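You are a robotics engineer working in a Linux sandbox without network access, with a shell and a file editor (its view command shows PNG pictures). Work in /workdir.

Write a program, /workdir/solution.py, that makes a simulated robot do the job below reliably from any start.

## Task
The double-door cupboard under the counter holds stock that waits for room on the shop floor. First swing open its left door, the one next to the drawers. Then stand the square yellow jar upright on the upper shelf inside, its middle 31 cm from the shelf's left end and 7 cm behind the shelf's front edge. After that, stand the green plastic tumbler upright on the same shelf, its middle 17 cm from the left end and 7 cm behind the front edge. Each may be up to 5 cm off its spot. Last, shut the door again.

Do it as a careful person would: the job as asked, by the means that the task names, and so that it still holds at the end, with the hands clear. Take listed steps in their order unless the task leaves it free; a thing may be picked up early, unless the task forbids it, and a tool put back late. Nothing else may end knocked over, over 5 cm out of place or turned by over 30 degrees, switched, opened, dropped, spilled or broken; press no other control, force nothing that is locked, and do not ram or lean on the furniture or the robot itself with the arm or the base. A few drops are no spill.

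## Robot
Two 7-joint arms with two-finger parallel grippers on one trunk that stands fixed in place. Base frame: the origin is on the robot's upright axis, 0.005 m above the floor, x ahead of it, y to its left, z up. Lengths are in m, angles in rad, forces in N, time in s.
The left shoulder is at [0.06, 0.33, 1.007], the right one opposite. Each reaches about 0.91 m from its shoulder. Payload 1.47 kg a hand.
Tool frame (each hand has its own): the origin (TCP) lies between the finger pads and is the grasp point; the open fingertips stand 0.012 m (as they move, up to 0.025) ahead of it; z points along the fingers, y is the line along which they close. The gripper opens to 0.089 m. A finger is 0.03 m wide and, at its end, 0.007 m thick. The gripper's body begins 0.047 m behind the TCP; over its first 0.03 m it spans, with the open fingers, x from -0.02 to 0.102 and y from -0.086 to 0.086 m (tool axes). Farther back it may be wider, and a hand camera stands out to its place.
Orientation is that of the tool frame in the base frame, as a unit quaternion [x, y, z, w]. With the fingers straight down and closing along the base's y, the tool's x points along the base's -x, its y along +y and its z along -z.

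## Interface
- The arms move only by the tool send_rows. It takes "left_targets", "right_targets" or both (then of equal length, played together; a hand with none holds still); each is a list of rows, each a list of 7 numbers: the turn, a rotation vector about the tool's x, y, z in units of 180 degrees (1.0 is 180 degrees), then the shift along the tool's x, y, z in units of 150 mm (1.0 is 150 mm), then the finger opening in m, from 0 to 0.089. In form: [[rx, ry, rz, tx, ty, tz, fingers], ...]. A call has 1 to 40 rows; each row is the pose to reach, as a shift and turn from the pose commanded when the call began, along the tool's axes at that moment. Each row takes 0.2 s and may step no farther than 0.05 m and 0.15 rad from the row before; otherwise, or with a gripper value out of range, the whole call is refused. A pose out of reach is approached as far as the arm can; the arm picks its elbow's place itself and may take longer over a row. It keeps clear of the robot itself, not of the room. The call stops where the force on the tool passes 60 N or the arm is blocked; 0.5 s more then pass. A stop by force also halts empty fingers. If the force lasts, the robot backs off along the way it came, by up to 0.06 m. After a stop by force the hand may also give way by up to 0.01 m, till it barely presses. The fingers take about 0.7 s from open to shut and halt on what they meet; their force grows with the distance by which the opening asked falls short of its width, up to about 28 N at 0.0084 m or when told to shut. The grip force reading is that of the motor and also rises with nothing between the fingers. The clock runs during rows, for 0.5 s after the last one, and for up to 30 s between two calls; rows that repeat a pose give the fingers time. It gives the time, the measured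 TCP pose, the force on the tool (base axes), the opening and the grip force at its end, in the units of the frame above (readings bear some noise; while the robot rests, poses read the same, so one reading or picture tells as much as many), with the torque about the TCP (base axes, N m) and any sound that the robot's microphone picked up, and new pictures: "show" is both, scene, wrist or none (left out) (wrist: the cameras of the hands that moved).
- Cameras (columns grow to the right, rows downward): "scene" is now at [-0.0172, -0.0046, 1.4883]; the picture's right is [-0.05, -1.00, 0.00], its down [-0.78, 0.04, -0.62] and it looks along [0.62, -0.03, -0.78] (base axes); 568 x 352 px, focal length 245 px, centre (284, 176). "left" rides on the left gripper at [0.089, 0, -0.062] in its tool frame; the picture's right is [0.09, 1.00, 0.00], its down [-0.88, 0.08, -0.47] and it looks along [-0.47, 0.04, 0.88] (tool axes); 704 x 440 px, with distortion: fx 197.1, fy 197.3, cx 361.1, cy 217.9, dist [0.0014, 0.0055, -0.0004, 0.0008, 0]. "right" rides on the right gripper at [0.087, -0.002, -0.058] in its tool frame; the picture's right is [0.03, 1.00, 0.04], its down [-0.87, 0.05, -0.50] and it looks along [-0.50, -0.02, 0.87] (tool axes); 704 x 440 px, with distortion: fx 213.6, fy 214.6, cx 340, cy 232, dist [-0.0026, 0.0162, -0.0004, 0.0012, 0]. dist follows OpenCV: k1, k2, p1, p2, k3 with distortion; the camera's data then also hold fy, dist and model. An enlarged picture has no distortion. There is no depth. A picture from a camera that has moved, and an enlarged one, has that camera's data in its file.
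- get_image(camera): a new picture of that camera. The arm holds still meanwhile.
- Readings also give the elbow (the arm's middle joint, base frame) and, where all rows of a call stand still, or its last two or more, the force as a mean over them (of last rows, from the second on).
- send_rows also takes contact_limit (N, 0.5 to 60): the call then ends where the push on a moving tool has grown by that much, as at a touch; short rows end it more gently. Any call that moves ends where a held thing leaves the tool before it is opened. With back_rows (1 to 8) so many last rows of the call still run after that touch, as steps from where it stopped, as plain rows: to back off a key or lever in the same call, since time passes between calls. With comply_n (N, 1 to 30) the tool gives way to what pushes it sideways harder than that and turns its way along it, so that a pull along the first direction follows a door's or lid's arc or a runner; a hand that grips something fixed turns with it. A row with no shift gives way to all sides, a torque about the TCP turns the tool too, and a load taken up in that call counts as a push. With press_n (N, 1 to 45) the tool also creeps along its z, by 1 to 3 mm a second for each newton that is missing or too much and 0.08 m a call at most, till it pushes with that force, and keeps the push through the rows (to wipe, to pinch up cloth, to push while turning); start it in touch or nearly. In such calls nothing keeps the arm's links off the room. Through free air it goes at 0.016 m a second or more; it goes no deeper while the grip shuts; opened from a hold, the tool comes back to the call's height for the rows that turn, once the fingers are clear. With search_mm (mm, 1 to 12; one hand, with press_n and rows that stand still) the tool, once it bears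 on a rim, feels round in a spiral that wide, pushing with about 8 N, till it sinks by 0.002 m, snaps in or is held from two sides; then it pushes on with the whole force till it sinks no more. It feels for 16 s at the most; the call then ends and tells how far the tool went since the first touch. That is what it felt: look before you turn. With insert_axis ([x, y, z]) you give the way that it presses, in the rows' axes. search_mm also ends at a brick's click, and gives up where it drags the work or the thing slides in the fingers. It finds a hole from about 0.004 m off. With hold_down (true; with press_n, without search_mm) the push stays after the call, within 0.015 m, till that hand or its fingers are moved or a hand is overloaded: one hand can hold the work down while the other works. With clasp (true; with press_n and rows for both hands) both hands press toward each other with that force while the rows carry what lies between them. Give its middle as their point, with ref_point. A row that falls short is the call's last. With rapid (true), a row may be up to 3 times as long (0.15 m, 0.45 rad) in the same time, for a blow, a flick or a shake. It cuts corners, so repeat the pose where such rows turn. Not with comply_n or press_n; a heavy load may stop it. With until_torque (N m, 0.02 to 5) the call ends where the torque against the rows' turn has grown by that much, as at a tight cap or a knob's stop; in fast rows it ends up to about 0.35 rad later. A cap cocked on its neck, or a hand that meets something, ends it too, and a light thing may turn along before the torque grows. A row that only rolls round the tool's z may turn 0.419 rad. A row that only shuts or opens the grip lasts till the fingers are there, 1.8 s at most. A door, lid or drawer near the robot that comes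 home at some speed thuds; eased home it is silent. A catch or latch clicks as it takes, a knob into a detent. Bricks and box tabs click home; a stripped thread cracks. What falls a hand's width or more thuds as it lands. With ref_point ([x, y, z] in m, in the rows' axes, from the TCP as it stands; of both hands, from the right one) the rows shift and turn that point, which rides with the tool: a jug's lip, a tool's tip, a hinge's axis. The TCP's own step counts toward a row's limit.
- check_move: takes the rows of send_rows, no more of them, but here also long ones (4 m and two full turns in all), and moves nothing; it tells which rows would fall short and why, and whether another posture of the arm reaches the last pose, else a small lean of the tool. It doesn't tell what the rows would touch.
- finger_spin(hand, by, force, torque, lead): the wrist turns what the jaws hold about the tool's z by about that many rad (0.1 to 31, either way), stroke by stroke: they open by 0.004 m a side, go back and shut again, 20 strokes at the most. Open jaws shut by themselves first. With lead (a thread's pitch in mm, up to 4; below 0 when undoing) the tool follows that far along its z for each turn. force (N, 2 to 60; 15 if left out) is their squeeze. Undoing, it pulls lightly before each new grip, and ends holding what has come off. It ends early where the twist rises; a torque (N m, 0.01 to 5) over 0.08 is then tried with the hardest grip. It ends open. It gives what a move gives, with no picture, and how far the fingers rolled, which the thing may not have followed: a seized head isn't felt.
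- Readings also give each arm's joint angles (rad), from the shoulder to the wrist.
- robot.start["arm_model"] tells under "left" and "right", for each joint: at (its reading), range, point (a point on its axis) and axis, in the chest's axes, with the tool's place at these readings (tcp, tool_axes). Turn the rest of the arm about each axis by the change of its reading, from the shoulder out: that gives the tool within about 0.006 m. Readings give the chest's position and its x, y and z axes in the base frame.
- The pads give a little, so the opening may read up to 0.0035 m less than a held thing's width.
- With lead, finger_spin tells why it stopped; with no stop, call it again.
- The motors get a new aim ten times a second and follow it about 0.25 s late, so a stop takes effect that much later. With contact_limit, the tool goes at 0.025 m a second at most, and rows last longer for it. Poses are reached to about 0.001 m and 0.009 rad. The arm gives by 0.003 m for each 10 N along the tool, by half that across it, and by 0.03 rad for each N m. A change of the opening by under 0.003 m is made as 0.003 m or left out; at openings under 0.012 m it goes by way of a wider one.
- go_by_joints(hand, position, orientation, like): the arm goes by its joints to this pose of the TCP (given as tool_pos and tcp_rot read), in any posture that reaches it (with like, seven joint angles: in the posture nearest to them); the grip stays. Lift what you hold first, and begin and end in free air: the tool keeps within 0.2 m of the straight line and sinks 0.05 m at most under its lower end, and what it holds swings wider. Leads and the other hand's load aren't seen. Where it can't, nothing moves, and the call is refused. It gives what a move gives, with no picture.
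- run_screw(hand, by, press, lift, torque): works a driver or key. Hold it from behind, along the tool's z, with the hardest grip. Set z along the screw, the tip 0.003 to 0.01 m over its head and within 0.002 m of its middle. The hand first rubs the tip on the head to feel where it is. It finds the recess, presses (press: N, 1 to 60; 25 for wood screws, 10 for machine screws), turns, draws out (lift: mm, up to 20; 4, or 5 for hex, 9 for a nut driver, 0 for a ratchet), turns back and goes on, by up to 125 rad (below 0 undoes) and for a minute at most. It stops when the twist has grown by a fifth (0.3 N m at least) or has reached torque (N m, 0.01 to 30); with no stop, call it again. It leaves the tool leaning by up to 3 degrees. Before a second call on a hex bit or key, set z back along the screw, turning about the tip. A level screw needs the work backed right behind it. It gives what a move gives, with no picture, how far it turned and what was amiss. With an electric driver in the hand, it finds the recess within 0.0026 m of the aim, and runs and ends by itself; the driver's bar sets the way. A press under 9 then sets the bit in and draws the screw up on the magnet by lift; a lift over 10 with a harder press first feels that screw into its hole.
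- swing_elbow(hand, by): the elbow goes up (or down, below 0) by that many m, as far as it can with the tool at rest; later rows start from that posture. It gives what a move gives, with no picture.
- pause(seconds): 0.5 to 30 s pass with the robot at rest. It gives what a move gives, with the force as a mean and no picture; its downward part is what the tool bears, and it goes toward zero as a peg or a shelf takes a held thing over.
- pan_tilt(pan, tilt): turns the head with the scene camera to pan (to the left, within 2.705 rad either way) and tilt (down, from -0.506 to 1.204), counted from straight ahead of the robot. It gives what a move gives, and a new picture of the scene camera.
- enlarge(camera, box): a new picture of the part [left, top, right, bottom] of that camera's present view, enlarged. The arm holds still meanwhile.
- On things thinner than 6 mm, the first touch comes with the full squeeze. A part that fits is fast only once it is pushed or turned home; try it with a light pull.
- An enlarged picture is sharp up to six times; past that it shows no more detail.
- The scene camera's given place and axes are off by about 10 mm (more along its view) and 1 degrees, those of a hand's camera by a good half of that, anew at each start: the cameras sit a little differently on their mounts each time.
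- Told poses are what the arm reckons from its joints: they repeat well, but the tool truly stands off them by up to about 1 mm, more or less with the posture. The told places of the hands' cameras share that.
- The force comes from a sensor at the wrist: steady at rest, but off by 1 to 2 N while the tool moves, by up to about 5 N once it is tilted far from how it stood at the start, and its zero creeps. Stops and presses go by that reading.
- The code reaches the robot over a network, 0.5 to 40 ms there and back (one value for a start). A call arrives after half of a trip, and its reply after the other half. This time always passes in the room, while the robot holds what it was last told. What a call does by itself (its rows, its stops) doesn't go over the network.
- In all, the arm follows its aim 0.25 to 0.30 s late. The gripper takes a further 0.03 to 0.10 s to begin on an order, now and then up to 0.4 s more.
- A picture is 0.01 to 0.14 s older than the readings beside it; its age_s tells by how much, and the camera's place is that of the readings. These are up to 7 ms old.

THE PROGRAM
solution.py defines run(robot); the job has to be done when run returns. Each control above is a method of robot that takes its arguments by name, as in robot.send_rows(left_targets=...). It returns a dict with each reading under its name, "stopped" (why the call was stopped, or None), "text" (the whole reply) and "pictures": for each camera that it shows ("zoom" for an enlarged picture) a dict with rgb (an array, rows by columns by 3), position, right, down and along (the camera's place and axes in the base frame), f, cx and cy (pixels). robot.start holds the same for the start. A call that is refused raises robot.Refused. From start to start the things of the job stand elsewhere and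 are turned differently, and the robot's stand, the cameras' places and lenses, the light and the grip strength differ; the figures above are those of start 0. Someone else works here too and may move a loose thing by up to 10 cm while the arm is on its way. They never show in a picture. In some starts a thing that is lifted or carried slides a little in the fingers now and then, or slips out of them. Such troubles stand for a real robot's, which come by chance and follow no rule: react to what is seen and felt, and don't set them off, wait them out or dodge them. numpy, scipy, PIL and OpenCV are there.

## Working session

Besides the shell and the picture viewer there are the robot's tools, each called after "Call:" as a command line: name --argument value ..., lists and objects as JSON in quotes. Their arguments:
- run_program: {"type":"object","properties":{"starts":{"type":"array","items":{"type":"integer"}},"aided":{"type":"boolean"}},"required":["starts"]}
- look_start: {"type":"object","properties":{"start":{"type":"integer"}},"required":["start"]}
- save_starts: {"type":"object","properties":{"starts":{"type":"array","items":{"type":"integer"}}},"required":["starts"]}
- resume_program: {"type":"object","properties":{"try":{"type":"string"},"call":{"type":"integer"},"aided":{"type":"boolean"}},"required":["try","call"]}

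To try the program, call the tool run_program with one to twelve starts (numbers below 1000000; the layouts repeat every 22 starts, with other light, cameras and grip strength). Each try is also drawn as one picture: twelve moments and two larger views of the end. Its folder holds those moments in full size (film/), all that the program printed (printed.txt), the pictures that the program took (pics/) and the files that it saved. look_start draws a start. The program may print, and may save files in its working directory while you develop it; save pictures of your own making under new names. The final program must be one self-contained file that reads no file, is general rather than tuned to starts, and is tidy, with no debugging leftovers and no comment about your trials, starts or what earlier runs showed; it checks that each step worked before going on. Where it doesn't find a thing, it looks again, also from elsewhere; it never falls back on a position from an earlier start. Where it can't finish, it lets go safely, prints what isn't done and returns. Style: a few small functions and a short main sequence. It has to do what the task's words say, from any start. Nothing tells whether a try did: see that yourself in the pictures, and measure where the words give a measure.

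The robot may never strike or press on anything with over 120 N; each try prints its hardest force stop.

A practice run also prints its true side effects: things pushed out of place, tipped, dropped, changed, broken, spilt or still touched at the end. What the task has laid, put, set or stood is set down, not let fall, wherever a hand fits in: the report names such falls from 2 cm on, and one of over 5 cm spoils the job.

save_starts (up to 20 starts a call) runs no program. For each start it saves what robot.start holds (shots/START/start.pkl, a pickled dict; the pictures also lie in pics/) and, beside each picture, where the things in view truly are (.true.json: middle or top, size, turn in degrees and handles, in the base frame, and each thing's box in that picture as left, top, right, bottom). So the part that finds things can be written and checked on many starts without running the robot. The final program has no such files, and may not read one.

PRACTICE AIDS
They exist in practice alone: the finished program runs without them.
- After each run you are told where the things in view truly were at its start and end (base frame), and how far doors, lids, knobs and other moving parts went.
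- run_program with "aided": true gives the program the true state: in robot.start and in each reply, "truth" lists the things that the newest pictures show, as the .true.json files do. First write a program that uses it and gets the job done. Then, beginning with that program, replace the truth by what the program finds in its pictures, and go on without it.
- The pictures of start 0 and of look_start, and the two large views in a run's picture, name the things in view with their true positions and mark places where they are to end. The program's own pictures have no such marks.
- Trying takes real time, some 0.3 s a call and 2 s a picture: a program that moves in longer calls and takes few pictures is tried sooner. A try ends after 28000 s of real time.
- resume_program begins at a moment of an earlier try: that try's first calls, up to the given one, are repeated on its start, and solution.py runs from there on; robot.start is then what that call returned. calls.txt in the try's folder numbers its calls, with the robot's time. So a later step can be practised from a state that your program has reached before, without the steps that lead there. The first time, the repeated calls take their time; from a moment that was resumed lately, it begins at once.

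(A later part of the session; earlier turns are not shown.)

```bash
cd /workdir/dev && cat p5_job.py
```

```text
# ---------------------------------------------------------------- the door

def facing(room):
    return room.cupboard.turn + np.pi / 2


def widest_door(room):
    """A right angle, or as far as the door goes before it would meet the robot's plate."""
    angles = np.radians(np.arange(0, 90.1, .5))
    gaps = box_gap(room.cupboard.to_base([DOOR_WIDTH, 0, -.18], angles), *TRUNK["plate"])
    return angles[np.minimum.accumulate(gaps) > .007].max(initial=0)


def pull_goal(room, end):
    """Before the handle, along its arc, and back from it."""
    angles = np.r_[room.door, np.linspace(room.door, end, 2 + int((end - room.door) / .14)), end]
    back = np.r_[.08, np.full(len(angles) - 2, .004), .06]
    return Goal(room.cupboard.to_base(HANDLE, angles), facing(room) - angles, .5, back, firm=(1, 10, .7),
                steady=2, opening=.045, door=angles, touch=("handle",))


def push_goal(room, end):
    """The shut fingertips off the door's inner or outer face, along its arc, and off it again."""
    angles = np.r_[room.door, np.linspace(room.door, end, 2 + int(abs(end - room.door) / .2)), end]
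    point, side = ([.39, DOOR_THICKNESS, -.09], 1) if end > room.door else ([.31, 0, -.11], -1)
    away = np.outer(np.r_[.05, np.full(len(angles) - 2, .015), .05], [0, side, 0])
    heading = facing(room) - angles + (1.9 if end > room.door else 0)
    return Goal(room.cupboard.to_base(point + away, angles), heading, .7, [.012], firm=(.4, .4, .3),
                steady=1, opening=0.0, door=angles, touch=("door", "handle"))


def plan_swing(body, make_goal, end):
    """Plan to swing the door to an angle, or as much of the way as one hand does with ease."""
    plans = []
    for share in (1, .8, .6, .45, .3):
        goal = make_goal(body.room, body.room.door + share * (end - body.room.door))
        plans += filter(None, (body.planner(hand).follow(goal) for hand in HANDS))
        if plans and cheapest(plans).cost < 1:
            break
    if not plans:
        raise Trouble("neither hand reaches the door")
    return cheapest(plans)


def pull_door(body, eyes, end):
    room, plan = body.room, plan_swing(body, pull_goal, end)
    hand = plan.hand
    body.set_fingers(hand, plan.goal.opening)
    body.travel(hand, plan.path[0])
    if room.door == 0:
        eyes.refine_cupboard(eyes.look(hand), room.cupboard)
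    angles = np.minimum(plan.goal.door, widest_door(room))
    goal = replace(plan.goal, points=room.cupboard.to_base(HANDLE, angles), door=angles)
    plan = body.planner(hand).follow(goal, plan.path)
    if not plan:
        raise Trouble("the handle is not where it seemed to be")
    body.trace(hand, plan.path[:2], step=.01, contact_limit=10)
    body.set_fingers(hand, 0.0)
    for q, angle in zip(plan.path[2:-1], angles[2:]):
        if not .006 < body.opening(hand) < .02:
            raise Trouble("the handle is not between the fingers")
        body.trace(hand, [q], step=.012)
        room.door = angle
    body.set_fingers(hand, goal.opening)
    body.trace(hand, plan.path[-1:])
    body.travel(hand, REST)


def push_door(body, end):
    room, plan = body.room, plan_swing(body, push_goal, end)
    hand = plan.hand
    body.set_fingers(hand, 0.0)
    body.travel(hand, plan.path[0])
    for q, angle in zip(plan.path[1:-1], plan.goal.door[1:]):
        body.trace(hand, [q], step=.005, contact_limit=20)
        room.door = angle
    if room.door < .1:
        body.shift(hand, turn_z(facing(room)) @ [.04, 0, 0], step=.002, contact_limit=10)
        room.door = 0.0
    body.trace(hand, plan.path[-1:])
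    body.travel(hand, REST)


def open_door(body, eyes):
    for _ in range(5):
        angle, widest = eyes.find_door(), widest_door(body.room)
        if angle > widest - .1:
            return
        if angle < .35:
            pull_door(body, eyes, widest)
        else:
            push_door(body, widest)
    raise Trouble("the door does not stay open")


def shut_door(body, eyes):
    for _ in range(5):
        if eyes.find_door() == 0:
            return
        push_door(body, .05)
    raise Trouble("the door does not stay shut")


# ---------------------------------------------------------------- the jar and the tumbler

GRIP_DEPTH = {"jar": .04, "tumbler": .032}


def grip_goal(name, thing, heading, pitch, offsets, **options):
    """A way through points that lie by (back, up) off the place where the fingers hold the thing."""
    back, up = np.add(offsets, (thing.width / 2 - .03, -GRIP_DEPTH[name])).T
    points = thing.top + np.outer(up - back * np.tan(pitch), UP)
    return Goal(points, heading, pitch, back / np.cos(pitch), touch=(name,), **options)


def pick_goal(room, name, heading, pitch):
    """Before the thing, over it, down round it in two moves, and up; the jar is taken by two of its faces."""
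    thing, over = room.things[name], GRIP_DEPTH[name] + .03
    if name == "tumbler":
        return grip_goal(name, thing, heading, pitch, [(.11, over + .02), (.025, over), (.025, 0), (0, 0), (0, over)])
    heading += (thing.turn - heading + np.pi / 4) % (np.pi / 2) - np.pi / 4
    return grip_goal(name, thing, heading, pitch, [(.11, over + .02), (.015, over), (0, over - .02), (0, 0), (0, over)],
                     firm=(30, 60, 60))


def put_goal(room, name, thing, foot, pitch):
    """Before the place, over it, down on it, and back from it."""
    return grip_goal(name, replace(thing, foot=foot), facing(room), pitch, [(.1, .08), (0, .045), (0, 0), (.08, .04)])


def plan_pick(body, hand, name, pitch):
    x, y, _ = body.room.things[name].foot - body.arms[hand].points[0]
    headings = np.arctan2(y, x) + np.array([-1, 1] if name == "jar" else [0]) * np.pi / 4
    return cheapest(body.planner(hand).follow(pick_goal(body.room, name, heading, pitch)) for heading in headings)


def plan_put(body, hand, name, thing, places, pitch):
    """A plan for the first of the places that the hand reaches; the later ones count as worse."""
    for rank, place in enumerate(places):
        plan = body.planner(hand, laden=False).follow(
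            put_goal(body.room, name, thing, body.room.cupboard.to_base(place), pitch))
        if plan:
            return replace(plan, cost=plan.cost + rank)
    return None


def free_places(room, name):
    """Places along the counter's front that are clear of the other things, the middle ones first."""
    places = [(x, .07, 0) for x in (.25, .35, .15, .45, .05, .55)]
    return [place for place in places if all(other == name or np.linalg.norm(room.cupboard.to_base(place) - thing.foot) > .16
                                             for other, thing in room.things.items())]


def plan_transfer(body, name):
    """Plans to pick a thing up and to put it on its spot, or else on a handier place of the counter."""
    for places in (SPOTS[name] + [[0, 0, 0], [0, -.012, 0], [.015, -.02, 0]], free_places(body.room, name)):
        options = []
        for pitch in (.45, .62, .3):
            for hand in HANDS:
                pick = plan_pick(body, hand, name, pitch)
                put = pick and plan_put(body, hand, name, body.room.things[name], places, pitch)
                if put:
                    options.append((pick.cost + put.cost, pick, put))
            if any(cost < 1.5 for cost, _, _ in options):
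                break
        if options:
            return min(options, key=lambda option: option[0])[1:]
    raise Trouble(f"neither hand reaches the {name}")


def aim_again(body, eyes, name, plan):
    """Look at the things from where the hand is now, and fit the plan to what that shows."""
    room, views = body.room, eyes.look(plan.hand)
    before = room.things[name]
    seen = {other: eyes.locate(views, other) for other in SPOTS if not on_spot(room, other)}
    if not seen[name] or np.linalg.norm(seen[name].foot - before.foot) > .02:
        raise Trouble(f"the {name} is no longer where it was")
    plan = body.planner(plan.hand).follow(pick_goal(room, name, plan.goal.heading, plan.goal.pitch), plan.path)
    if not plan:
        raise Trouble(f"the way to the {name} is not clear")
    return plan


def pick_up(body, eyes, name, plan):
    hand = plan.hand
    body.set_fingers(hand, OPEN)
    body.travel(hand, plan.path[0])
    plan = aim_again(body, eyes, name, plan)
    body.trace(hand, plan.path[1:2])
    plan = aim_again(body, eyes, name, plan)
    body.trace(hand, plan.path[2:4], step=.004, contact_limit=5)
    eyes.look(hand)
    body.set_fingers(hand, 0.0)
    thing, (tcp, axes) = body.room.things[name], body.pose(hand)
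    if abs(body.opening(hand) - thing.width) > .012:
        raise Trouble(f"the fingers did not close on the {name}")
    balls = [(*((thing.foot + z * UP - tcp) @ axes), .055) for z in (.03, thing.height - .04)]
    body.loads[hand] = Load(name, body.room.things.pop(name), body.opening(hand), balls)
    body.trace(hand, plan.path[4:], step=.01)


def lower(body, hand):
    """Lower the load until it meets something twice at the same height."""
    for depth in (.06, .03, .03):
        height = body.pose(hand)[0][2]
        if not body.shift(hand, -depth * UP, step=.002, contact_limit=3):
            break
        if height - body.pose(hand)[0][2] < .003:
            return
    raise Trouble("nothing takes the weight")


def put_down(body, plan):
    hand = plan.hand
    body.travel(hand, plan.path[0])
    body.trace(hand, plan.path[1:2], step=.005, contact_limit=8)
    if not body.holds(hand):
        raise Trouble(f"the {body.loads[hand].name} has left the fingers")
    lower(body, hand)
    body.set_fingers(hand, OPEN)
    del body.loads[hand]
    body.trace(hand, plan.path[3:], step=.008)


def on_spot(room, name):
    return name in room.things and np.linalg.norm(room.cupboard.from_base(room.things[name].foot) - SPOTS[name]) < .038


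def stow(body, eyes, name):
    for _ in range(3):
        for other in SPOTS:
            if not on_spot(body.room, other):
                eyes.find_thing(other)
        if on_spot(body.room, name):
            return
        pick, put = plan_transfer(body, name)
        pick_up(body, eyes, name, pick)
        put_down(body, put)
        if not eyes.locate(eyes.look(put.hand), name):
            body.trace(put.hand, put.path[:1])
            eyes.locate(eyes.look(put.hand), name)
        body.travel(put.hand, REST)
        if on_spot(body.room, name):
            return
    raise Trouble(f"the {name} does not stand on its spot")


# ---------------------------------------------------------------- the job

def clear_hands(body):
    """Stand what is held on the counter, let go, back off and bring both arms to rest."""
    for hand in HANDS:
        if body.holds(hand):
            load, pitch = body.loads[hand], -np.arcsin(body.pose(hand)[1][2, 2])
            plan = plan_put(body, hand, load.name, load.thing, free_places(body.room, load.name), pitch)
            if not plan:
                raise Trouble(f"there is no place to put the {load.name} down")
            put_down(body, plan)
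        body.loads.pop(hand, None)
        if body.planner(hand).survey(body.joints(hand), body.opening(hand))[2].min() < .01:
            if .004 < body.opening(hand) < OPEN - .003:
                body.set_fingers(hand, min(body.opening(hand) + .035, OPEN))
            body.shift(hand, -.08 * body.pose(hand)[1][:, 2], step=.005, contact_limit=10)
        body.travel(hand, REST)
        if body.grip[hand] != OPEN:
            body.set_fingers(hand, OPEN)


def survey(eyes):
    if eyes.room.cupboard is None:
        eyes.find_cupboard()
    for name in SPOTS:
        eyes.find_thing(name)


def attempt(body, step, tries):
    """Try a step, from clear hands, until it works."""
    for _ in range(tries):
        try:
            clear_hands(body)
            step()
            return True
        except Trouble as trouble:
            print("Trouble:", trouble)
    return False


def run(robot):
    body = Body(robot, Room())
    eyes = Eyes(body)
    steps = [("find the cupboard, the jar and the tumbler", lambda: survey(eyes)),
             ("open the left door", lambda: open_door(body, eyes)),
             ("stand the jar on the shelf", lambda: stow(body, eyes, "jar")),
             ("stand the tumbler on the shelf", lambda: stow(body, eyes, "tumbler")),
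             ("shut the door", lambda: shut_door(body, eyes))]
    while steps and attempt(body, steps[0][1], tries=6):
        del steps[0]
    if steps:
        attempt(body, lambda: None, tries=2)
        print("Not done:", "; ".join(title for title, _ in steps))
```

```bash
cd /workdir/dev && ls ../runs | tail -30 && cat lg.sh summ.py vis.py && sh lg.sh 012_start18 230 | tail -75
```

```text
008_start10
008_start4
009_start0
009_start1
009_start11
009_start2
009_start3
009_start5
009_start6
009_start7
009_start8
009_start9
010_start12
010_start18
010_start20
010_start26
011_start13
011_start14
011_start15
011_start16
012_start0
012_start1
012_start12
012_start17
012_start18
012_start19
012_start20
012_start21
012_start7
012_start8
sed 's/q \[[^]]*\]//; s/stopped in row.*as much as[^{]*/TOUCH /; s/{.stop[^}]*}//; s/np.float64//g; s/array//' /workdir/runs/$1/log.txt | grep -v "get_image" | cut -c1-${2:-190}
from lib import *
import re
for r in sorted(glob.glob('/workdir/runs/%s_*'%sys.argv[1]),key=startof):
    L=open(r+'/log.txt').read().splitlines(); T=trueframe(startof(r)); out='%3d(%2d)'%(startof(r),startof(r)%22)
    txt='\n'.join(L)
    for k,n in (('s','jar'),('p','tumbler')):
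        m=re.findall(r' %s (\[[^]]*\]) t(\d+)'%k,txt)
        if m: out+=' %s %s t%s/%d'%(n[0],np.int32(np.round((T.from_base(np.array(eval(m[-1][0])))-SPOTS[n])*1000))[:2],m[-1][1],max(int(a[1]) for a in m))
    F={}
    for l in L:
        m=re.match(r'\d+ [\d.]+ (\S+) .* F (\[[^]]*\])',l)
        if m: k='pull' if 'pull' in m[1] else 'push' if 'push' in m[1] else 'else'; F[k]=max(F.get(k,0),int(np.linalg.norm(eval(m[2]))))
    q=[float(a) for a in re.findall(r'fit_thing.* q([\d.]+)\n +locate \(\S+ \(',txt)]
    print(out,F,'minq',min(q,default=0),'dq',max(map(float,re.findall(r'dq ([\d.]+)',txt))),'door',' '.join(a+'>'+b for a,b in re.findall(r'door_angle (\d+)\S+ -> (\d+|None)',txt)[1:]),'pan',txt.count('pan_tilt'))
    for l in L:
        if l.startswith('!!!'): print('       ',l[4:150])
import numpy as np, cv2, pickle, json
from PIL import Image
def project(pic,P):
    d=np.asarray(P,float)-pic['position']; z=d@pic['along']; z=np.where(z<1e-3,1e-3,z)
    x=d@pic['right']/z; y=d@pic['down']/z
    k1,k2,p1,p2,k3=pic.get('dist',np.zeros(5)); r2=np.minimum(x*x+y*y,9); g=1+r2*(k1+r2*(k2+r2*k3))
    return np.stack([pic['f']*(x*g+2*p1*x*y+p2*(r2+2*x*x))+pic['cx'],pic.get('fy',pic['f'])*(y*g+p1*(r2+2*y*y)+2*p2*x*y)+pic['cy']],-1)
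def rect(pic,o,e1,e2,a,b,res,grid):
    A=np.arange(a[0],a[1],res);B=np.arange(b[1],b[0],-res)
    P=np.array(o)+A[None,:,None]*np.array(e1)+B[:,None,None]*np.array(e2)
    uv=project(pic,P).astype(np.float32)-0.5
    im=cv2.remap(pic['rgb'],uv[...,0],uv[...,1],cv2.INTER_CUBIC)
    ov=im.copy()
    for v in np.arange(np.ceil(a[0]/grid),a[1]/grid):
        c=int(round((v*grid-a[0])/res)); cv2.line(ov,(c,0),(c,9999),(255,0,0),1)
    for v in np.arange(np.ceil(b[0]/grid),b[1]/grid):
        c=int(round((b[1]-v*grid)/res)); cv2.line(ov,(0,c),(9999,c),(255,0,0),1)
    im=cv2.addWeighted(im,.7,ov,.3,0)
    for v in np.arange(np.ceil(a[0]/grid),a[1]/grid): cv2.putText(im,'%g'%round(v*grid*100,1),(int((v*grid-a[0])/res)+1,10),0,.35,(0,0,255))
    for v in np.arange(np.ceil(b[0]/grid),b[1]/grid): cv2.putText(im,'%g'%round(v*grid*100,1),(0,int((b[1]-v*grid)/res)-1),0,.35,(0,0,255))
    return im
def load(f,c=None):
    if f.endswith('.png'):
        p={k:(np.array(v) if isinstance(v,list) else v) for k,v in json.load(open(f[:-4]+'.json')).items()}; p['rgb']=np.array(Image.open(f).convert('RGB')); return p
    d=pickle.load(open(f,'rb'))['pictures']; return d[c] if c else list(d.values())[0]
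def save(ims,f='/workdir/dev/m.png',cols=99):
    rows=[ims[i:i+cols] for i in range(0,len(ims),cols)]
    W=max(sum(i.shape[1] for i in r) for r in rows);H=sum(max(i.shape[0] for i in r) for r in rows)
    M=np.zeros((H,W,3),np.uint8);y=0
    for r in rows:
        x=0
        for i in r: M[y:y+i.shape[0],x:x+i.shape[1]]=i if i.ndim==3 else i[...,None];x+=i.shape[1]
        y+=max(i.shape[0] for i in r)
    Image.fromarray(M).save(f)
def truth(s):
    T={}
    for c in ['scene','left','right']:
        for t in json.load(open(f'/workdir/shots/{s}/pics/000_{c}.true.json'))['things']: T[t['name']]=t
    return T
def cupframe(T):
    d=T['left double base unit door']; p=np.array(d['pivot']); h=np.array(d['handles'][0])-p
    yaw=np.arctan2(h[1],h[0])+np.pi/2+np.radians(5.62)
    return np.array([p[0],p[1],p[2]+0.3905]),yaw
    locate ('tumbler', None) 0.7s
    route ('right', 1) 0.0s
247 313.3 look_around/turn_aside/travel/go r [0.4245, -0.3293, 1.1904]  F [0.0, -0.3, -0.3] o 0.0887 0.0  dq 0.01   door 60.2 s [0.668, 0.046, 0.583] t0 p [0.737, 0.231, 0.935] t87
    route ('left', 1) 0.0s
248 315.1 look_around/turn_aside/travel/go l [0.4242, 0.3305, 1.1905]  F [-0.5, 0.4, -0.3] o 0.0887 0.1  dq 0.01   door 60.2 s [0.668, 0.046, 0.583] t0 p [0.737, 0.231, 0.935] t87
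249 stow/find_thing/look_around/turn_aside pan_tilt {'pan': 0.244, 'tilt': 0.939} door 60.2 s [0.668, 0.046, 0.583] t0 p [0.737, 0.231, 0.935] t87
    route ('right', 1) 0.0s
250 318.1 look_around/turn_aside/travel/go r [0.2861, -0.044, 1.1902]  F [0.0, -0.5, -0.1] o 0.0887 0.0  dq 0.02   door 60.2 s [0.668, 0.046, 0.583] t0 p [0.737, 0.231, 0.935] t87
    route ('left', 1) 0.0s
251 319.9 look_around/turn_aside/travel/go l [0.2859, 0.6156, 1.1901]  F [-0.3, 0.0, -0.5] o 0.0887 0.0  dq 0.01   door 60.2 s [0.668, 0.046, 0.583] t0 p [0.737, 0.231, 0.935] t87
252 stow/find_thing/look_around/turn_aside pan_tilt {'pan': 0.544, 'tilt': 1.039} door 60.2 s [0.668, 0.046, 0.583] t0 p [0.737, 0.231, 0.935] t87
    fit_thing tumbler [0.732 0.254 0.902] q0.32
    fit_thing tumbler [0.642 0.189 0.902] q0.22
    locate ('tumbler', None) 0.9s
    route ('right', 1) 0.0s
256 323.9 look_around/turn_aside/travel/go r [0.4246, -0.3303, 1.191]  F [0.1, -0.2, 0.0] o 0.0887 0.0  dq 0.01   door 60.2 s [0.668, 0.046, 0.583] t0 p [0.737, 0.231, 0.935] t87
    route ('left', 1) 0.0s
257 325.7 look_around/turn_aside/travel/go l [0.4238, 0.3297, 1.1905]  F [-0.5, 0.2, -0.3] o 0.0887 0.0  dq 0.01   door 60.2 s [0.668, 0.046, 0.583] t0 p [0.737, 0.231, 0.935] t87
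258 stow/find_thing/look_around/turn_aside pan_tilt {'pan': 0.244, 'tilt': 0.939} door 60.2 s [0.668, 0.046, 0.583] t0 p [0.737, 0.231, 0.935] t87
!!! Trouble: the tumbler is not to be seen
    fit_thing tumbler [0.74  0.259 0.902] q0.36
    locate ('tumbler', None) 0.8s
    route ('right', 1) 0.0s
262 329.2 look_around/turn_aside/travel/go r [0.3794, -0.5049, 1.1905]  F [-0.2, -0.1, -0.1] o 0.0887 0.0  dq 0.01   door 60.2 s [0.668, 0.046, 0.583] t0 p [0.737, 0.231, 0.935] t87
    route ('left', 1) 0.0s
263 330.6 look_around/turn_aside/travel/go l [0.3794, 0.1547, 1.19]  F [-0.4, 0.4, -0.1] o 0.0887 0.0  dq 0.01   door 60.2 s [0.668, 0.046, 0.583] t0 p [0.737, 0.231, 0.935] t87
264 stow/find_thing/look_around/turn_aside pan_tilt {'pan': 0.07633333333333334, 'tilt': 0.8370000000000001} door 60.2 s [0.668, 0.046, 0.583] t0 p [0.737, 0.231, 0.935] t87
    fit_thing tumbler [0.748 0.264 0.902] q0.27
    fit_thing tumbler [0.659 0.233 0.902] q0.31
    locate ('tumbler', None) 0.8s
    route ('right', 1) 0.0s
268 334.1 look_around/turn_aside/travel/go r [0.4242, -0.3296, 1.191]  F [-0.1, -0.4, -0.2] o 0.0887 0.1  dq 0.01   door 60.2 s [0.668, 0.046, 0.583] t0 p [0.737, 0.231, 0.935] t87
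    route ('left', 1) 0.0s
269 335.4 look_around/turn_aside/travel/go l [0.4249, 0.3302, 1.1907]  F [-0.5, 0.0, -0.2] o 0.0887 0.2  dq 0.00   door 60.2 s [0.668, 0.046, 0.583] t0 p [0.737, 0.231, 0.935] t87
270 stow/find_thing/look_around/turn_aside pan_tilt {'pan': 0.243, 'tilt': 0.937} door 60.2 s [0.668, 0.046, 0.583] t0 p [0.737, 0.231, 0.935] t87
    route ('right', 1) 0.0s
271 337.9 look_around/turn_aside/travel/go r [0.38, -0.1554, 1.1903]  F [0.1, -1.0, -0.2] o 0.0887 0.1  dq 0.01   door 60.2 s [0.668, 0.046, 0.583] t0 p [0.737, 0.231, 0.935] t87
    route ('left', 1) 0.0s
272 339.2 look_around/turn_aside/travel/go l [0.3793, 0.5049, 1.1906]  F [-0.4, -0.2, -0.5] o 0.0887 0.1  dq 0.02   door 60.2 s [0.668, 0.046, 0.583] t0 p [0.737, 0.231, 0.935] t87
273 stow/find_thing/look_around/turn_aside pan_tilt {'pan': 0.4096666666666666, 'tilt': 0.8370000000000001} door 60.2 s [0.668, 0.046, 0.583] t0 p [0.737, 0.231, 0.935] t87
    fit_thing tumbler [0.728 0.205 0.902] q0.29
    locate ('tumbler', None) 0.7s
    route ('right', 1) 0.0s
277 342.6 look_around/turn_aside/travel/go r [0.4239, -0.3307, 1.1904]  F [-0.3, -0.3, 0.0] o 0.0887 0.1  dq 0.01   door 60.2 s [0.668, 0.046, 0.583] t0 p [0.737, 0.231, 0.935] t87
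    route ('left', 1) 0.0s
278 344.0 look_around/turn_aside/travel/go l [0.4242, 0.3296, 1.1903]  F [-0.5, 0.3, -0.3] o 0.0887 0.1  dq 0.00   door 60.2 s [0.668, 0.046, 0.583] t0 p [0.737, 0.231, 0.935] t87
279 stow/find_thing/look_around/turn_aside pan_tilt {'pan': 0.243, 'tilt': 0.937} door 60.2 s [0.668, 0.046, 0.583] t0 p [0.737, 0.231, 0.935] t87
    route ('right', 1) 0.0s
280 347.0 look_around/turn_aside/travel/go r [0.2859, -0.6155, 1.1903]  F [-0.2, -0.4, 0.0] o 0.0887 0.1  dq 0.01   door 60.2 s [0.668, 0.046, 0.583] t0 p [0.737, 0.231, 0.935] t87
    route ('left', 1) 0.0s
281 348.8 look_around/turn_aside/travel/go l [0.2865, 0.0441, 1.1904]  F [-0.1, 0.4, -0.4] o 0.0887 0.0  dq 0.02   door 60.2 s [0.668, 0.046, 0.583] t0 p [0.737, 0.231, 0.935] t87
282 stow/find_thing/look_around/turn_aside pan_tilt {'pan': -0.056999999999999995, 'tilt': 1.0370000000000001} door 60.2 s [0.668, 0.046, 0.583] t0 p [0.737, 0.231, 0.935] t87
    fit_thing tumbler [0.735 0.269 0.902] q0.31
    fit_thing tumbler [0.742 0.199 0.902] q0.28
    locate ('tumbler', None) 0.7s
    route ('right', 1) 0.0s
286 352.6 look_around/turn_aside/travel/go r [0.4241, -0.3296, 1.1906]  F [-0.1, -0.3, -0.1] o 0.0887 0.1  dq 0.01   door 60.2 s [0.668, 0.046, 0.583] t0 p [0.737, 0.231, 0.935] t87
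    route ('left', 1) 0.0s
287 354.4 look_around/turn_aside/travel/go l [0.4248, 0.3307, 1.1899]  F [-0.2, 0.4, -0.5] o 0.0887 0.1  dq 0.01   door 60.2 s [0.668, 0.046, 0.583] t0 p [0.737, 0.231, 0.935] t87
288 stow/find_thing/look_around/turn_aside pan_tilt {'pan': 0.243, 'tilt': 0.937} door 60.2 s [0.668, 0.046, 0.583] t0 p [0.737, 0.231, 0.935] t87
    route ('right', 1) 0.0s
289 357.4 look_around/turn_aside/travel/go r [0.2863, -0.0448, 1.1908]  F [0.0, -0.1, -0.1] o 0.0887 0.0  dq 0.01   door 60.2 s [0.668, 0.046, 0.583] t0 p [0.737, 0.231, 0.935] t87
    route ('left', 1) 0.0s
290 359.2 look_around/turn_aside/travel/go l [0.2863, 0.615, 1.1904]  F [-0.2, 0.3, -0.1] o 0.0887 0.2  dq 0.01   door 60.2 s [0.668, 0.046, 0.583] t0 p [0.737, 0.231, 0.935] t87
291 stow/find_thing/look_around/turn_aside pan_tilt {'pan': 0.5429999999999999, 'tilt': 1.0370000000000001} door 60.2 s [0.668, 0.046, 0.583] t0 p [0.737, 0.231, 0.935] t87
    fit_thing tumbler [0.727 0.261 0.902] q0.39
    fit_thing tumbler [0.642 0.189 0.902] q0.28
    locate ('tumbler', None) 0.8s
    route ('right', 1) 0.0s
295 363.1 look_around/turn_aside/travel/go r [0.424, -0.3304, 1.1906]  F [-0.1, -0.2, 0.0] o 0.0887 0.1  dq 0.01   door 60.2 s [0.668, 0.046, 0.583] t0 p [0.737, 0.231, 0.935] t87
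    route ('left', 1) 0.0s
296 364.9 look_around/turn_aside/travel/go l [0.4246, 0.3295, 1.1904]  F [-0.1, 0.8, 0.0] o 0.0887 0.0  dq 0.01   door 60.2 s [0.668, 0.046, 0.583] t0 p [0.737, 0.231, 0.935] t87
297 stow/find_thing/look_around/turn_aside pan_tilt {'pan': 0.243, 'tilt': 0.937} door 60.2 s [0.668, 0.046, 0.583] t0 p [0.737, 0.231, 0.935] t87
!!! Trouble: the tumbler is not to be seen
!!! Not done: stand the tumbler on the shelf; shut the door
```

```bash
cd /workdir/dev && sh lg.sh 012_start18 250 | head -150 | cut -c1-250
```

```text
    route ('right', 1) 0.0s
1 3.5 clear_hands/travel/go r [0.4241, -0.3303, 1.1901]  F [-0.3, -0.2, 0.1] o 0.0887 0.1  dq 0.02   door 0.0 s [0.714, -0.235, 0.963] t0 p [0.785, 0.022, 0.961] t0
    route ('left', 2) 0.6s
2 7.0 clear_hands/travel/go l [0.4183, 0.3165, 1.1877]  F [-0.5, -0.1, -0.3] o 0.0887 0.1  dq 0.00   door 0.0 s [0.714, -0.235, 0.963] t0 p [0.785, 0.022, 0.961] t0
3 8.0 clear_hands/travel/go l [0.4241, 0.3297, 1.1907]  F [-0.2, 0.1, -0.7] o 0.0887 0.1  dq 0.02   door 0.0 s [0.714, -0.235, 0.963] t0 p [0.785, 0.022, 0.961] t0
    refine_cupboard (True, Frame(origin=([0.587, 0.384, 0.902]), turn=(-1.6405127049821298)), [-0.0065, 0.0027, -0.0022, 0.0085, -0.0082, -0.0064, -0.0019, 0.0014, -0.0018, 0.0038, -0.0057, -0.0118, 0.0017, -0.0019, -0.0035, 0.0081, -0.01, -0.0026]) 
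    fit_thing jar [ 0.714 -0.236  0.903] q0.96
    locate ('jar', (([ 0.714, -0.236,  0.903]), (0.0805), (0.1219), (-15.4))) 3.2s
    fit_thing tumbler [0.785 0.02  0.902] q1.00
    locate ('tumbler', (([0.785, 0.02 , 0.902]), (0.0774), (0.1178), (59.3))) 0.9s
    route ('right', 1) 0.0s
13 15.9 clear_hands/travel/go r [0.4242, -0.3301, 1.1903]  F [-0.1, -0.3, 0.0] o 0.0887 0.3  dq 0.02   door 0.0 s [0.714, -0.235, 0.963] t0 p [0.785, 0.022, 0.961] t0
    route ('left', 1) 0.0s
14 16.6 clear_hands/travel/go l [0.4241, 0.3295, 1.1906]  F [0.0, 0.0, -0.4] o 0.0887 0.1  dq 0.02   door 0.0 s [0.714, -0.235, 0.963] t0 p [0.785, 0.022, 0.961] t0
    door_angle 0.0 -> 0.0
    follow ('right', ('handle',), 0.5, 59, None) 1.2s
    follow ('left', ('handle',), 0.5, 59, None) 1.3s
    follow ('right', ('handle',), 0.5, 47, None) 1.2s
    follow ('left', ('handle',), 0.5, 47, 0.95) 1.3s
16 20.8 open_door/pull_door/set_fingers l [0.4241, 0.3296, 1.1906]  F [0.0, 0.0, -0.3] o 0.0453 0.1    door 0.0 s [0.714, -0.235, 0.963] t0 p [0.785, 0.022, 0.961] t0
    route ('left', 2) 0.2s
17 22.8 open_door/pull_door/travel/go l [0.4801, 0.1149, 0.9459]  F [-0.2, -0.1, -0.2] o 0.0453 0.0  dq 0.01   door 0.0 s [0.714, -0.235, 0.963] t0 p [0.785, 0.022, 0.961] t0
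18 24.7 open_door/pull_door/travel/go l [0.4486, -0.0021, 0.7846]  F [-0.1, 0.2, -0.3] o 0.0453 0.0  dq 0.01   door 0.0 s [0.714, -0.235, 0.963] t0 p [0.785, 0.022, 0.961] t0
    refine_cupboard (True, Frame(origin=([0.587, 0.384, 0.902]), turn=(-1.6403364397167448)), [-0.0062, 0.0028, -0.0017, 0.0083, -0.0081, -0.0065, -0.0019, 0.0014, -0.0018, 0.004, -0.0052, -0.012, 0.0018, -0.0018, -0.0035, 0.008, -0.0109, -0.0031]) 2
    follow ('left', ('handle',), 0.5, 47, 0.94) 0.1s
20 27.0 open_door/pull_door/trace/glide l [0.4495, -0.0027, 0.786]  F [-0.1, 0.2, -0.3] o 0.0453 0.1    door 0.0 s [0.714, -0.235, 0.963] t0 p [0.785, 0.022, 0.961] t0
21 28.0 open_door/pull_door/trace/go l [0.4493, -0.0028, 0.7845]  F [-0.4, 0.1, -0.4] o 0.0453 0.0  dq 0.01   door 0.0 s [0.714, -0.235, 0.963] t0 p [0.785, 0.022, 0.961] t0
22 31.8 open_door/pull_door/trace/glide l [0.5167, -0.0131, 0.7513]  F [0.1, 0.4, -0.4] o 0.0453 0.1    door 0.0 s [0.714, -0.235, 0.963] t0 p [0.785, 0.022, 0.961] t0
23 33.2 open_door/pull_door/set_fingers l [0.516, -0.0124, 0.7516]  F [-1.5, 2.6, 0.6] o 0.0112 28.6    door -0.0 s [0.714, -0.235, 0.963] t0 p [0.785, 0.022, 0.961] t0
24 34.8 open_door/pull_door/trace/glide l [0.4646, -0.0005, 0.7516]  F [4.1, 2.8, 0.1] o 0.0109 28.1    door 7.5 s [0.714, -0.235, 0.963] t0 p [0.785, 0.022, 0.961] t0
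25 36.4 open_door/pull_door/trace/glide l [0.4098, 0.021, 0.7517]  F [3.4, 5.1, 2.0] o 0.0112 28.2    door 15.9 s [0.714, -0.235, 0.963] t0 p [0.785, 0.022, 0.961] t0
26 38.0 open_door/pull_door/trace/glide l [0.3624, 0.0479, 0.7518]  F [5.1, 6.5, 4.1] o 0.0112 28.4    door 23.8 s [0.714, -0.235, 0.963] t0 p [0.785, 0.022, 0.961] t0
27 39.5 open_door/pull_door/trace/glide l [0.318, 0.0822, 0.7518]  F [9.3, 9.2, 4.5] o 0.0115 28.2    door 31.9 s [0.714, -0.235, 0.963] t0 p [0.785, 0.022, 0.961] t0
28 41.1 open_door/pull_door/trace/glide l [0.2797, 0.1226, 0.7517]  F [16.0, 12.4, 8.1] o 0.0115 27.6    door 40.0 s [0.714, -0.235, 0.963] t0 p [0.785, 0.022, 0.961] t0
29 42.7 open_door/pull_door/trace/glide l [0.246, 0.1667, 0.7518]  F [24.4, 14.6, 7.0] o 0.0124 28.1    door 47.8 s [0.714, -0.235, 0.963] t0 p [0.785, 0.022, 0.961] t0
30 44.5 open_door/pull_door/set_fingers l [0.2461, 0.1663, 0.7519]  F [-0.1, 0.1, -0.1] o 0.045 0.0    door 47.7 s [0.714, -0.235, 0.963] t0 p [0.785, 0.022, 0.961] t0
31 45.7 open_door/pull_door/trace/glide l [0.1877, 0.1512, 0.7811]  F [-0.2, 0.1, -0.2] o 0.045 0.0    door 47.7 s [0.714, -0.235, 0.963] t0 p [0.785, 0.022, 0.961] t0
32 46.6 open_door/pull_door/trace/go l [0.2002, 0.159, 0.7835]  F [-0.4, 0.2, -0.3] o 0.045 0.0  dq 0.03   door 47.7 s [0.714, -0.235, 0.963] t0 p [0.785, 0.022, 0.961] t0
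    follow ('left', (), 0.48, None, 0.01) 0.1s
    follow ('left', (), 0.48, None, 0.0) 0.1s
    follow ('left', (), 0.48, None, 0.1) 0.1s
    follow ('left', (), 0.48, None, 0.0) 0.0s
    follow ('left', (), 0.48, None, 0.0) 0.0s
    follow ('left', (), 0.48, None, 0.01) 0.0s
    follow ('left', (), 0.48, None, 0.01) 0.0s
    follow ('left', (), 0.48, None, 0.09) 0.0s
    route ('left', None) 3.2s
!!! Trouble: there is no clear way for the left arm
    route ('right', 1) 0.0s
33 49.9 clear_hands/travel/go r [0.4241, -0.3301, 1.1904]  F [-0.2, 0.0, -0.2] o 0.0887 0.1  dq 0.02   door 47.7 s [0.714, -0.235, 0.963] t0 p [0.785, 0.022, 0.961] t0
34 51.3 clear_hands/set_fingers l [0.2, 0.1589, 0.7835]  F [-0.2, 0.1, -0.3] o 0.08 0.1    door 47.7 s [0.714, -0.235, 0.963] t0 p [0.785, 0.022, 0.961] t0
35 55.3 clear_hands/shift/glide l [0.1357, 0.1503, 0.8307]  F [-0.2, 0.1, -0.1] o 0.08 0.0    door 47.7 s [0.714, -0.235, 0.963] t0 p [0.785, 0.022, 0.961] t0
    follow ('left', (), 0.48, None, 0.01) 0.0s
    follow ('left', (), 0.48, None, 0.01) 0.0s
    follow ('left', (), 0.48, None, 0.0) 0.0s
    follow ('left', (), 0.48, None, 0.01) 0.0s
    follow ('left', (), 0.48, None, 0.03) 0.0s
    follow ('left', (), 0.48, None, 0.22) 0.0s
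    follow ('left', (), 0.48, None, 0.04) 0.0s
    follow ('left', (), 0.48, None, 0.01) 0.0s
    route ('left', None) 2.5s
!!! Trouble: there is no clear way for the left arm
    route ('right', 1) 0.0s
36 58.3 clear_hands/travel/go r [0.4241, -0.3301, 1.1904]  F [-0.1, -0.3, 0.0] o 0.0887 0.0  dq 0.02   door 47.7 s [0.714, -0.235, 0.963] t0 p [0.785, 0.022, 0.961] t0
37 59.4 clear_hands/set_fingers l [0.1348, 0.1502, 0.8304]  F [-0.1, 0.1, -0.1] o 0.0887 0.1    door 47.7 s [0.714, -0.235, 0.963] t0 p [0.785, 0.022, 0.961] t0
38 63.4 clear_hands/shift/glide l [0.0708, 0.1426, 0.8772]  F [-0.3, 0.1, -0.3] o 0.0887 0.1    door 47.7 s [0.714, -0.235, 0.963] t0 p [0.785, 0.022, 0.961] t0
    route ('left', 4) 0.4s
39 65.2 clear_hands/travel/go l [0.1825, 0.1548, 0.9233]  F [-0.4, 0.3, -0.3] o 0.0887 0.1  dq 0.10   door 47.7 s [0.714, -0.235, 0.963] t0 p [0.785, 0.022, 0.961] t0
40 66.4 clear_hands/travel/go l [0.2668, 0.1826, 0.9258]  F [-0.4, 0.2, -0.1] o 0.0887 0.0  dq 0.01   door 47.7 s [0.714, -0.235, 0.963] t0 p [0.785, 0.022, 0.961] t0
41 68.4 clear_hands/travel/go l [0.4543, 0.2025, 1.0662]  F [-0.5, 0.1, -0.2] o 0.0887 0.0  dq 0.03   door 47.7 s [0.714, -0.235, 0.963] t0 p [0.785, 0.022, 0.961] t0
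42 70.5 clear_hands/travel/go l [0.424, 0.3301, 1.191]  F [-0.4, 0.0, -0.2] o 0.0887 0.0  dq 0.01   door 47.7 s [0.714, -0.235, 0.963] t0 p [0.785, 0.022, 0.961] t0
    door_angle 47.6 -> 47.5
    follow ('right', ('door', 'handle'), 0.7, 59, 0.1) 0.3s
    follow ('left', ('door', 'handle'), 0.7, 59, 0.42) 0.3s
44 72.9 open_door/push_door/set_fingers r [0.4241, -0.33, 1.1904]  F [-0.3, -0.1, 0.0] o 0.0 23.2    door 47.7 s [0.714, -0.235, 0.963] t0 p [0.785, 0.022, 0.961] t0
    route ('right', 2) 0.2s
45 74.8 open_door/push_door/travel/go r [0.4586, -0.1188, 1.0034]  F [-0.1, -0.2, 0.2] o 0.0 22.8  dq 0.01   door 47.7 s [0.714, -0.235, 0.963] t0 p [0.785, 0.022, 0.961] t0
46 76.7 open_door/push_door/travel/go r [0.3226, 0.0781, 0.8176]  F [0.0, -0.3, 0.1] o 0.0 22.3  dq 0.02   door 47.7 s [0.714, -0.235, 0.963] t0 p [0.785, 0.022, 0.961] t0
47 78.7 open_door/push_door/trace/glide r [0.3016, 0.1048, 0.8171]  F [-0.4, -0.2, 0.1] o 0.0 22.6    door 47.7 s [0.714, -0.235, 0.963] t0 p [0.785, 0.022, 0.961] t0
48 81.1 open_door/push_door/trace/glide r [0.2755, 0.1364, 0.8178]  F [-0.1, 0.0, -0.1] o 0.0 22.0    door 53.7 s [0.714, -0.235, 0.963] t0 p [0.785, 0.022, 0.961] t0
49 83.5 open_door/push_door/trace/glide r [0.2533, 0.1692, 0.8172]  F [-0.1, -0.1, -0.2] o 0.0 22.3    door 60.2 s [0.714, -0.235, 0.963] t0 p [0.785, 0.022, 0.961] t0
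50 84.5 open_door/push_door/trace/glide r [0.2686, 0.1382, 0.8178]  F [-0.1, -0.2, 0.2] o 0.0 22.1    door 60.2 s [0.714, -0.235, 0.963] t0 p [0.785, 0.022, 0.961] t0
    route ('right', 2) 0.2s
51 86.7 open_door/push_door/travel/go r [0.4374, -0.0839, 1.0005]  F [0.0, -0.2, -0.1] o 0.0 22.7  dq 0.03   door 60.2 s [0.714, -0.235, 0.963] t0 p [0.785, 0.022, 0.961] t0
52 88.2 open_door/push_door/travel/go r [0.424, -0.3307, 1.1909]  F [0.0, -0.2, -0.2] o 0.0 23.0  dq 0.01   door 60.2 s [0.714, -0.235, 0.963] t0 p [0.785, 0.022, 0.961] t0
    door_angle 59.5 -> 60.0
54 90.0 clear_hands/set_fingers r [0.4238, -0.3303, 1.1901]  F [-0.1, -0.1, -0.1] o 0.0887 0.0    door 60.2 s [0.714, -0.235, 0.963] t0 p [0.785, 0.022, 0.961] t0
    fit_thing jar [ 0.715 -0.236  0.902] q0.96
    locate ('jar', (([ 0.715, -0.236,  0.902]), (0.0805), (0.1222), (-14.7))) 1.7s
    fit_thing tumbler [0.785 0.021 0.902] q1.00
    locate ('tumbler', (([0.785, 0.021, 0.902]), (0.0774), (0.1182), (-0.2))) 1.2s
    follow ('right', ('jar',), 0.45, None, 0.33) 0.5s
    follow ('right', ('jar',), 0.45, None, None) 0.6s
    follow ('right', ('jar',), 0.45, None, 0.51) 0.3s
    follow ('left', ('jar',), 0.45, None, None) 0.3s
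    follow ('left', ('jar',), 0.45, None, 0.32) 0.3s
    follow ('left', ('jar',), 0.45, None, 0.4) 0.2s
61 95.1 stow/pick_up/set_fingers l [0.4242, 0.3298, 1.191]  F [-0.5, 0.1, -0.3] o 0.0887 0.1    door 60.2 s [0.714, -0.235, 0.963] t0 p [0.785, 0.022, 0.961] t0
    route ('left', 2) 0.2s
62 98.2 stow/pick_up/travel/go l [0.5856, -0.0338, 1.1004]  F [-0.4, 0.1, -0.3] o 0.0887 0.2  dq 0.16   door 60.2 s [0.714, -0.235, 0.963] t0 p [0.785, 0.022, 0.961] t0
63 100.0 stow/pick_up/travel/go l [0.5988, -0.2044, 1.0752]  F [-0.5, 0.1, -0.6] o 0.0887 0.0  dq 0.01   door 60.2 s [0.714, -0.235, 0.963] t0 p [0.785, 0.022, 0.961] t0
    fit_thing jar [ 0.715 -0.235  0.902] q0.99
    locate ('jar', (([ 0.715, -0.235,  0.902]), (0.0808), (0.1225), (-15.8))) 0.6s
    fit_thing tumbler [0.783 0.019 0.902] q0.95
    locate ('tumbler', (([0.783, 0.019, 0.902]), (0.0772), (0.1184), (-17.0))) 0.2s
    follow ('left', ('jar',), 0.45, None, 0.32) 0.1s
65 102.5 stow/pick_up/trace/glide l [0.69, -0.2293, 1.0543]  F [-0.7, 0.1, 0.0] o 0.0887 0.1    door 60.2 s [0.714, -0.235, 0.963] t0 p [0.785, 0.022, 0.961] t0
    fit_thing jar [ 0.716 -0.234  0.902] q1.00
    locate ('jar', (([ 0.716, -0.234,  0.902]), (0.0806), (0.1222), (-15.5))) 0.7s
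    fit_thing tumbler [0.784 0.019 0.902] q0.62
    locate ('tumbler', (([0.784, 0.019, 0.902]), (0.0771), (0.1184), (9.4))) 0.2s
    follow ('left', ('jar',), 0.45, None, 0.32) 0.1s
67 106.3 stow/pick_up/trace/glide l [0.7071, -0.2319, 1.0333]  F [-0.5, 0.3, -0.2] o 0.0887 0.1    door 60.2 s [0.714, -0.235, 0.963] t0 p [0.785, 0.022, 0.961] t0
68 109.5 stow/pick_up/trace/glide l [0.7062, -0.2316, 0.9838]  F [-0.4, 0.1, -0.3] o 0.0887 0.0    door 60.2 s [0.714, -0.235, 0.963] t0 p [0.785, 0.022, 0.961] t0
70 111.3 stow/pick_up/set_fingers l [0.7063, -0.2316, 0.9839]  F [-0.2, 0.2, -0.3] o 0.0815 28.1    door 60.2 s [0.714, -0.235, 0.963] t0 p [0.785, 0.022, 0.961] t0
71 113.4 stow/pick_up/trace/glide l [0.707, -0.2306, 1.0529]  F [-0.3, 0.1, -6.6] o 0.0815 28.0    door 60.2 s [0.715, -0.234, 1.032] t0 p [0.785, 0.022, 0.961] t0
    route ('left', 4) 0.2s
72 115.6 stow/put_down/travel/go l [0.4588, -0.2301, 1.0135]  F [0.0, 0.1, -6.3] o 0.0815 27.8  dq 0.01   door 60.2 s [0.465, -0.237, 0.99] t3 p [0.785, 0.022, 0.961] t0
73 117.7 stow/put_down/travel/go l [0.4049, -0.1149, 0.8535]  F [-0.4, 0.1, -6.6] o 0.0815 28.0  dq 0.03   door 60.2 s [0.413, -0.119, 0.83] t3 p [0.785, 0.022, 0.961] t0
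74 118.9 stow/put_down/travel/go l [0.4393, -0.0378, 0.7978]  F [-0.4, -0.1, -6.5] o 0.0815 28.2  dq 0.04   door 60.2 s [0.448, -0.04, 0.774] t3 p [0.785, 0.022, 0.961] t0
75 120.3 stow/put_down/travel/go l [0.5579, 0.0482, 0.684]  F [-0.5, 0.1, -6.0] o 0.0815 28.1  dq 0.04   door 60.2 s [0.567, 0.047, 0.661] t3 p [0.785, 0.022, 0.961] t0
76 125.2 stow/put_down/trace/glide l [0.6581, 0.0478, 0.6495]  F [-0.5, -0.1, -6.4] o 0.0815 27.8    door 60.2 s [0.668, 0.047, 0.626] t3 p [0.785, 0.022, 0.961] t0
77 130.7 put_down/lower/shift/glide l [0.659, 0.0482, 0.6077]  F [-0.6, 0.2, -3.6] o 0.0815 28.3  TOUCH 
78 131.9 put_down/lower/shift/glide l [0.6585, 0.0478, 0.6072]  F [-0.2, 0.1, -3.6] o 0.0815 27.9  TOUCH 
79 133.9 stow/put_down/set_fingers l [0.6583, 0.0479, 0.6061]  F [-0.6, 0.1, -0.3] o 0.0887 0.0    door 60.2 s [0.668, 0.046, 0.583] t0 p [0.785, 0.022, 0.961] t0
80 136.9 stow/put_down/trace/glide l [0.5781, 0.0486, 0.6446]  F [-0.6, 0.3, -0.4] o 0.0887 0.1    door 60.2 s [0.668, 0.046, 0.583] t0 p [0.785, 0.022, 0.961] t0
    fit_thing jar [0.671 0.047 0.522] q0.87
    locate ('jar', (([0.671, 0.047, 0.522]), (0.0809), (0.1208), (-1.8))) 0.7s
    route ('left', 3) 0.2s
82 139.9 stow/travel/go l [0.4165, 0.0583, 0.767]  F [-0.5, 0.3, 0.1] o 0.0887 0.1  dq 0.04   door 60.2 s [0.668, 0.046, 0.583] t0 p [0.785, 0.022, 0.961] t0
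83 142.1 stow/travel/go l [0.4545, 0.2497, 1.0777]  F [-0.6, 0.1, 0.0] o 0.0887 0.0  dq 0.01   door 60.2 s [0.668, 0.046, 0.583] t0 p [0.785, 0.022, 0.961] t0
84 143.2 stow/travel/go l [0.424, 0.3301, 1.191]  F [-0.7, 0.0, 0.0] o 0.0887 0.1  dq 0.01   door 60.2 s [0.668, 0.046, 0.583] t0 p [0.785, 0.022, 0.961] t0
    fit_thing tumbler [0.785 0.021 0.902] q1.00
    locate ('tumbler', (([0.785, 0.021, 0.902]), (0.077), (0.1184), (60.0))) 0.6s
    follow ('right', ('tumbler',), 0.45, None, 0.14) 0.2s
    follow ('right', ('tumbler',), 0.45, None, None) 0.2s
    follow ('right', ('tumbler',), 0.45, None, 1.13) 0.2s
    follow ('left', ('tumbler',), 0.45, None, 0.13) 0.2s
    follow ('left', ('tumbler',), 0.45, None, None) 0.2s
    follow ('left', ('tumbler',), 0.45, None, 0.99) 0.2s
    follow ('right', ('tumbler',), 0.62, None, 0.15) 0.3s
    follow ('right', ('tumbler',), 0.62, None, None) 0.2s
    follow ('right', ('tumbler',), 0.62, None, 0.98) 0.2s
    follow ('left', ('tumbler',), 0.62, None, 0.14) 0.2s
    follow ('left', ('tumbler',), 0.62, None, None) 0.2s
    follow ('left', ('tumbler',), 0.62, None, None) 0.2s
    follow ('left', ('tumbler',), 0.62, None, None) 0.2s
    follow ('right', ('tumbler',), 0.3, None, 0.14) 0.3s
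    follow ('right', ('tumbler',), 0.3, None, None) 0.2s
    follow ('right', ('tumbler',), 0.3, None, 1.43) 0.2s
```

```bash
cd /workdir && ls runs/012_start18 | head -40; ls runs/012_start18/film; ls runs/*.png runs/012_start18/*.png 2>/dev/null | tail -3
```

```text
calls.txt
film
film.png
log.txt
pics
printed.txt
solution.py
v004_scene.pkl
v005_right.pkl
v006_left.pkl
v007_scene.pkl
v008_right.pkl
v009_left.pkl
v010_scene.pkl
v011_right.pkl
v012_left.pkl
v015_scene.pkl
v019_left.pkl
v043_scene.pkl
v053_scene.pkl
v055_scene.pkl
v056_right.pkl
v057_left.pkl
v058_scene.pkl
v059_right.pkl
v060_left.pkl
v064_left.pkl
v066_left.pkl
v069_left.pkl
v081_left.pkl
v085_scene.pkl
v086_right.pkl
v087_left.pkl
v091_right.pkl
v093_right.pkl
v096_right.pkl
v103_scene.pkl
v104_right.pkl
v105_left.pkl
v108_scene.pkl
00_0s.png
01_77s.png
02_176s.png
03_233s.png
04_258s.png
05_282s.png
06_301s.png
07_311s.png
08_327s.png
09_340s.png
10_356s.png
11_366s.png
runs/012_start18/film.png
```

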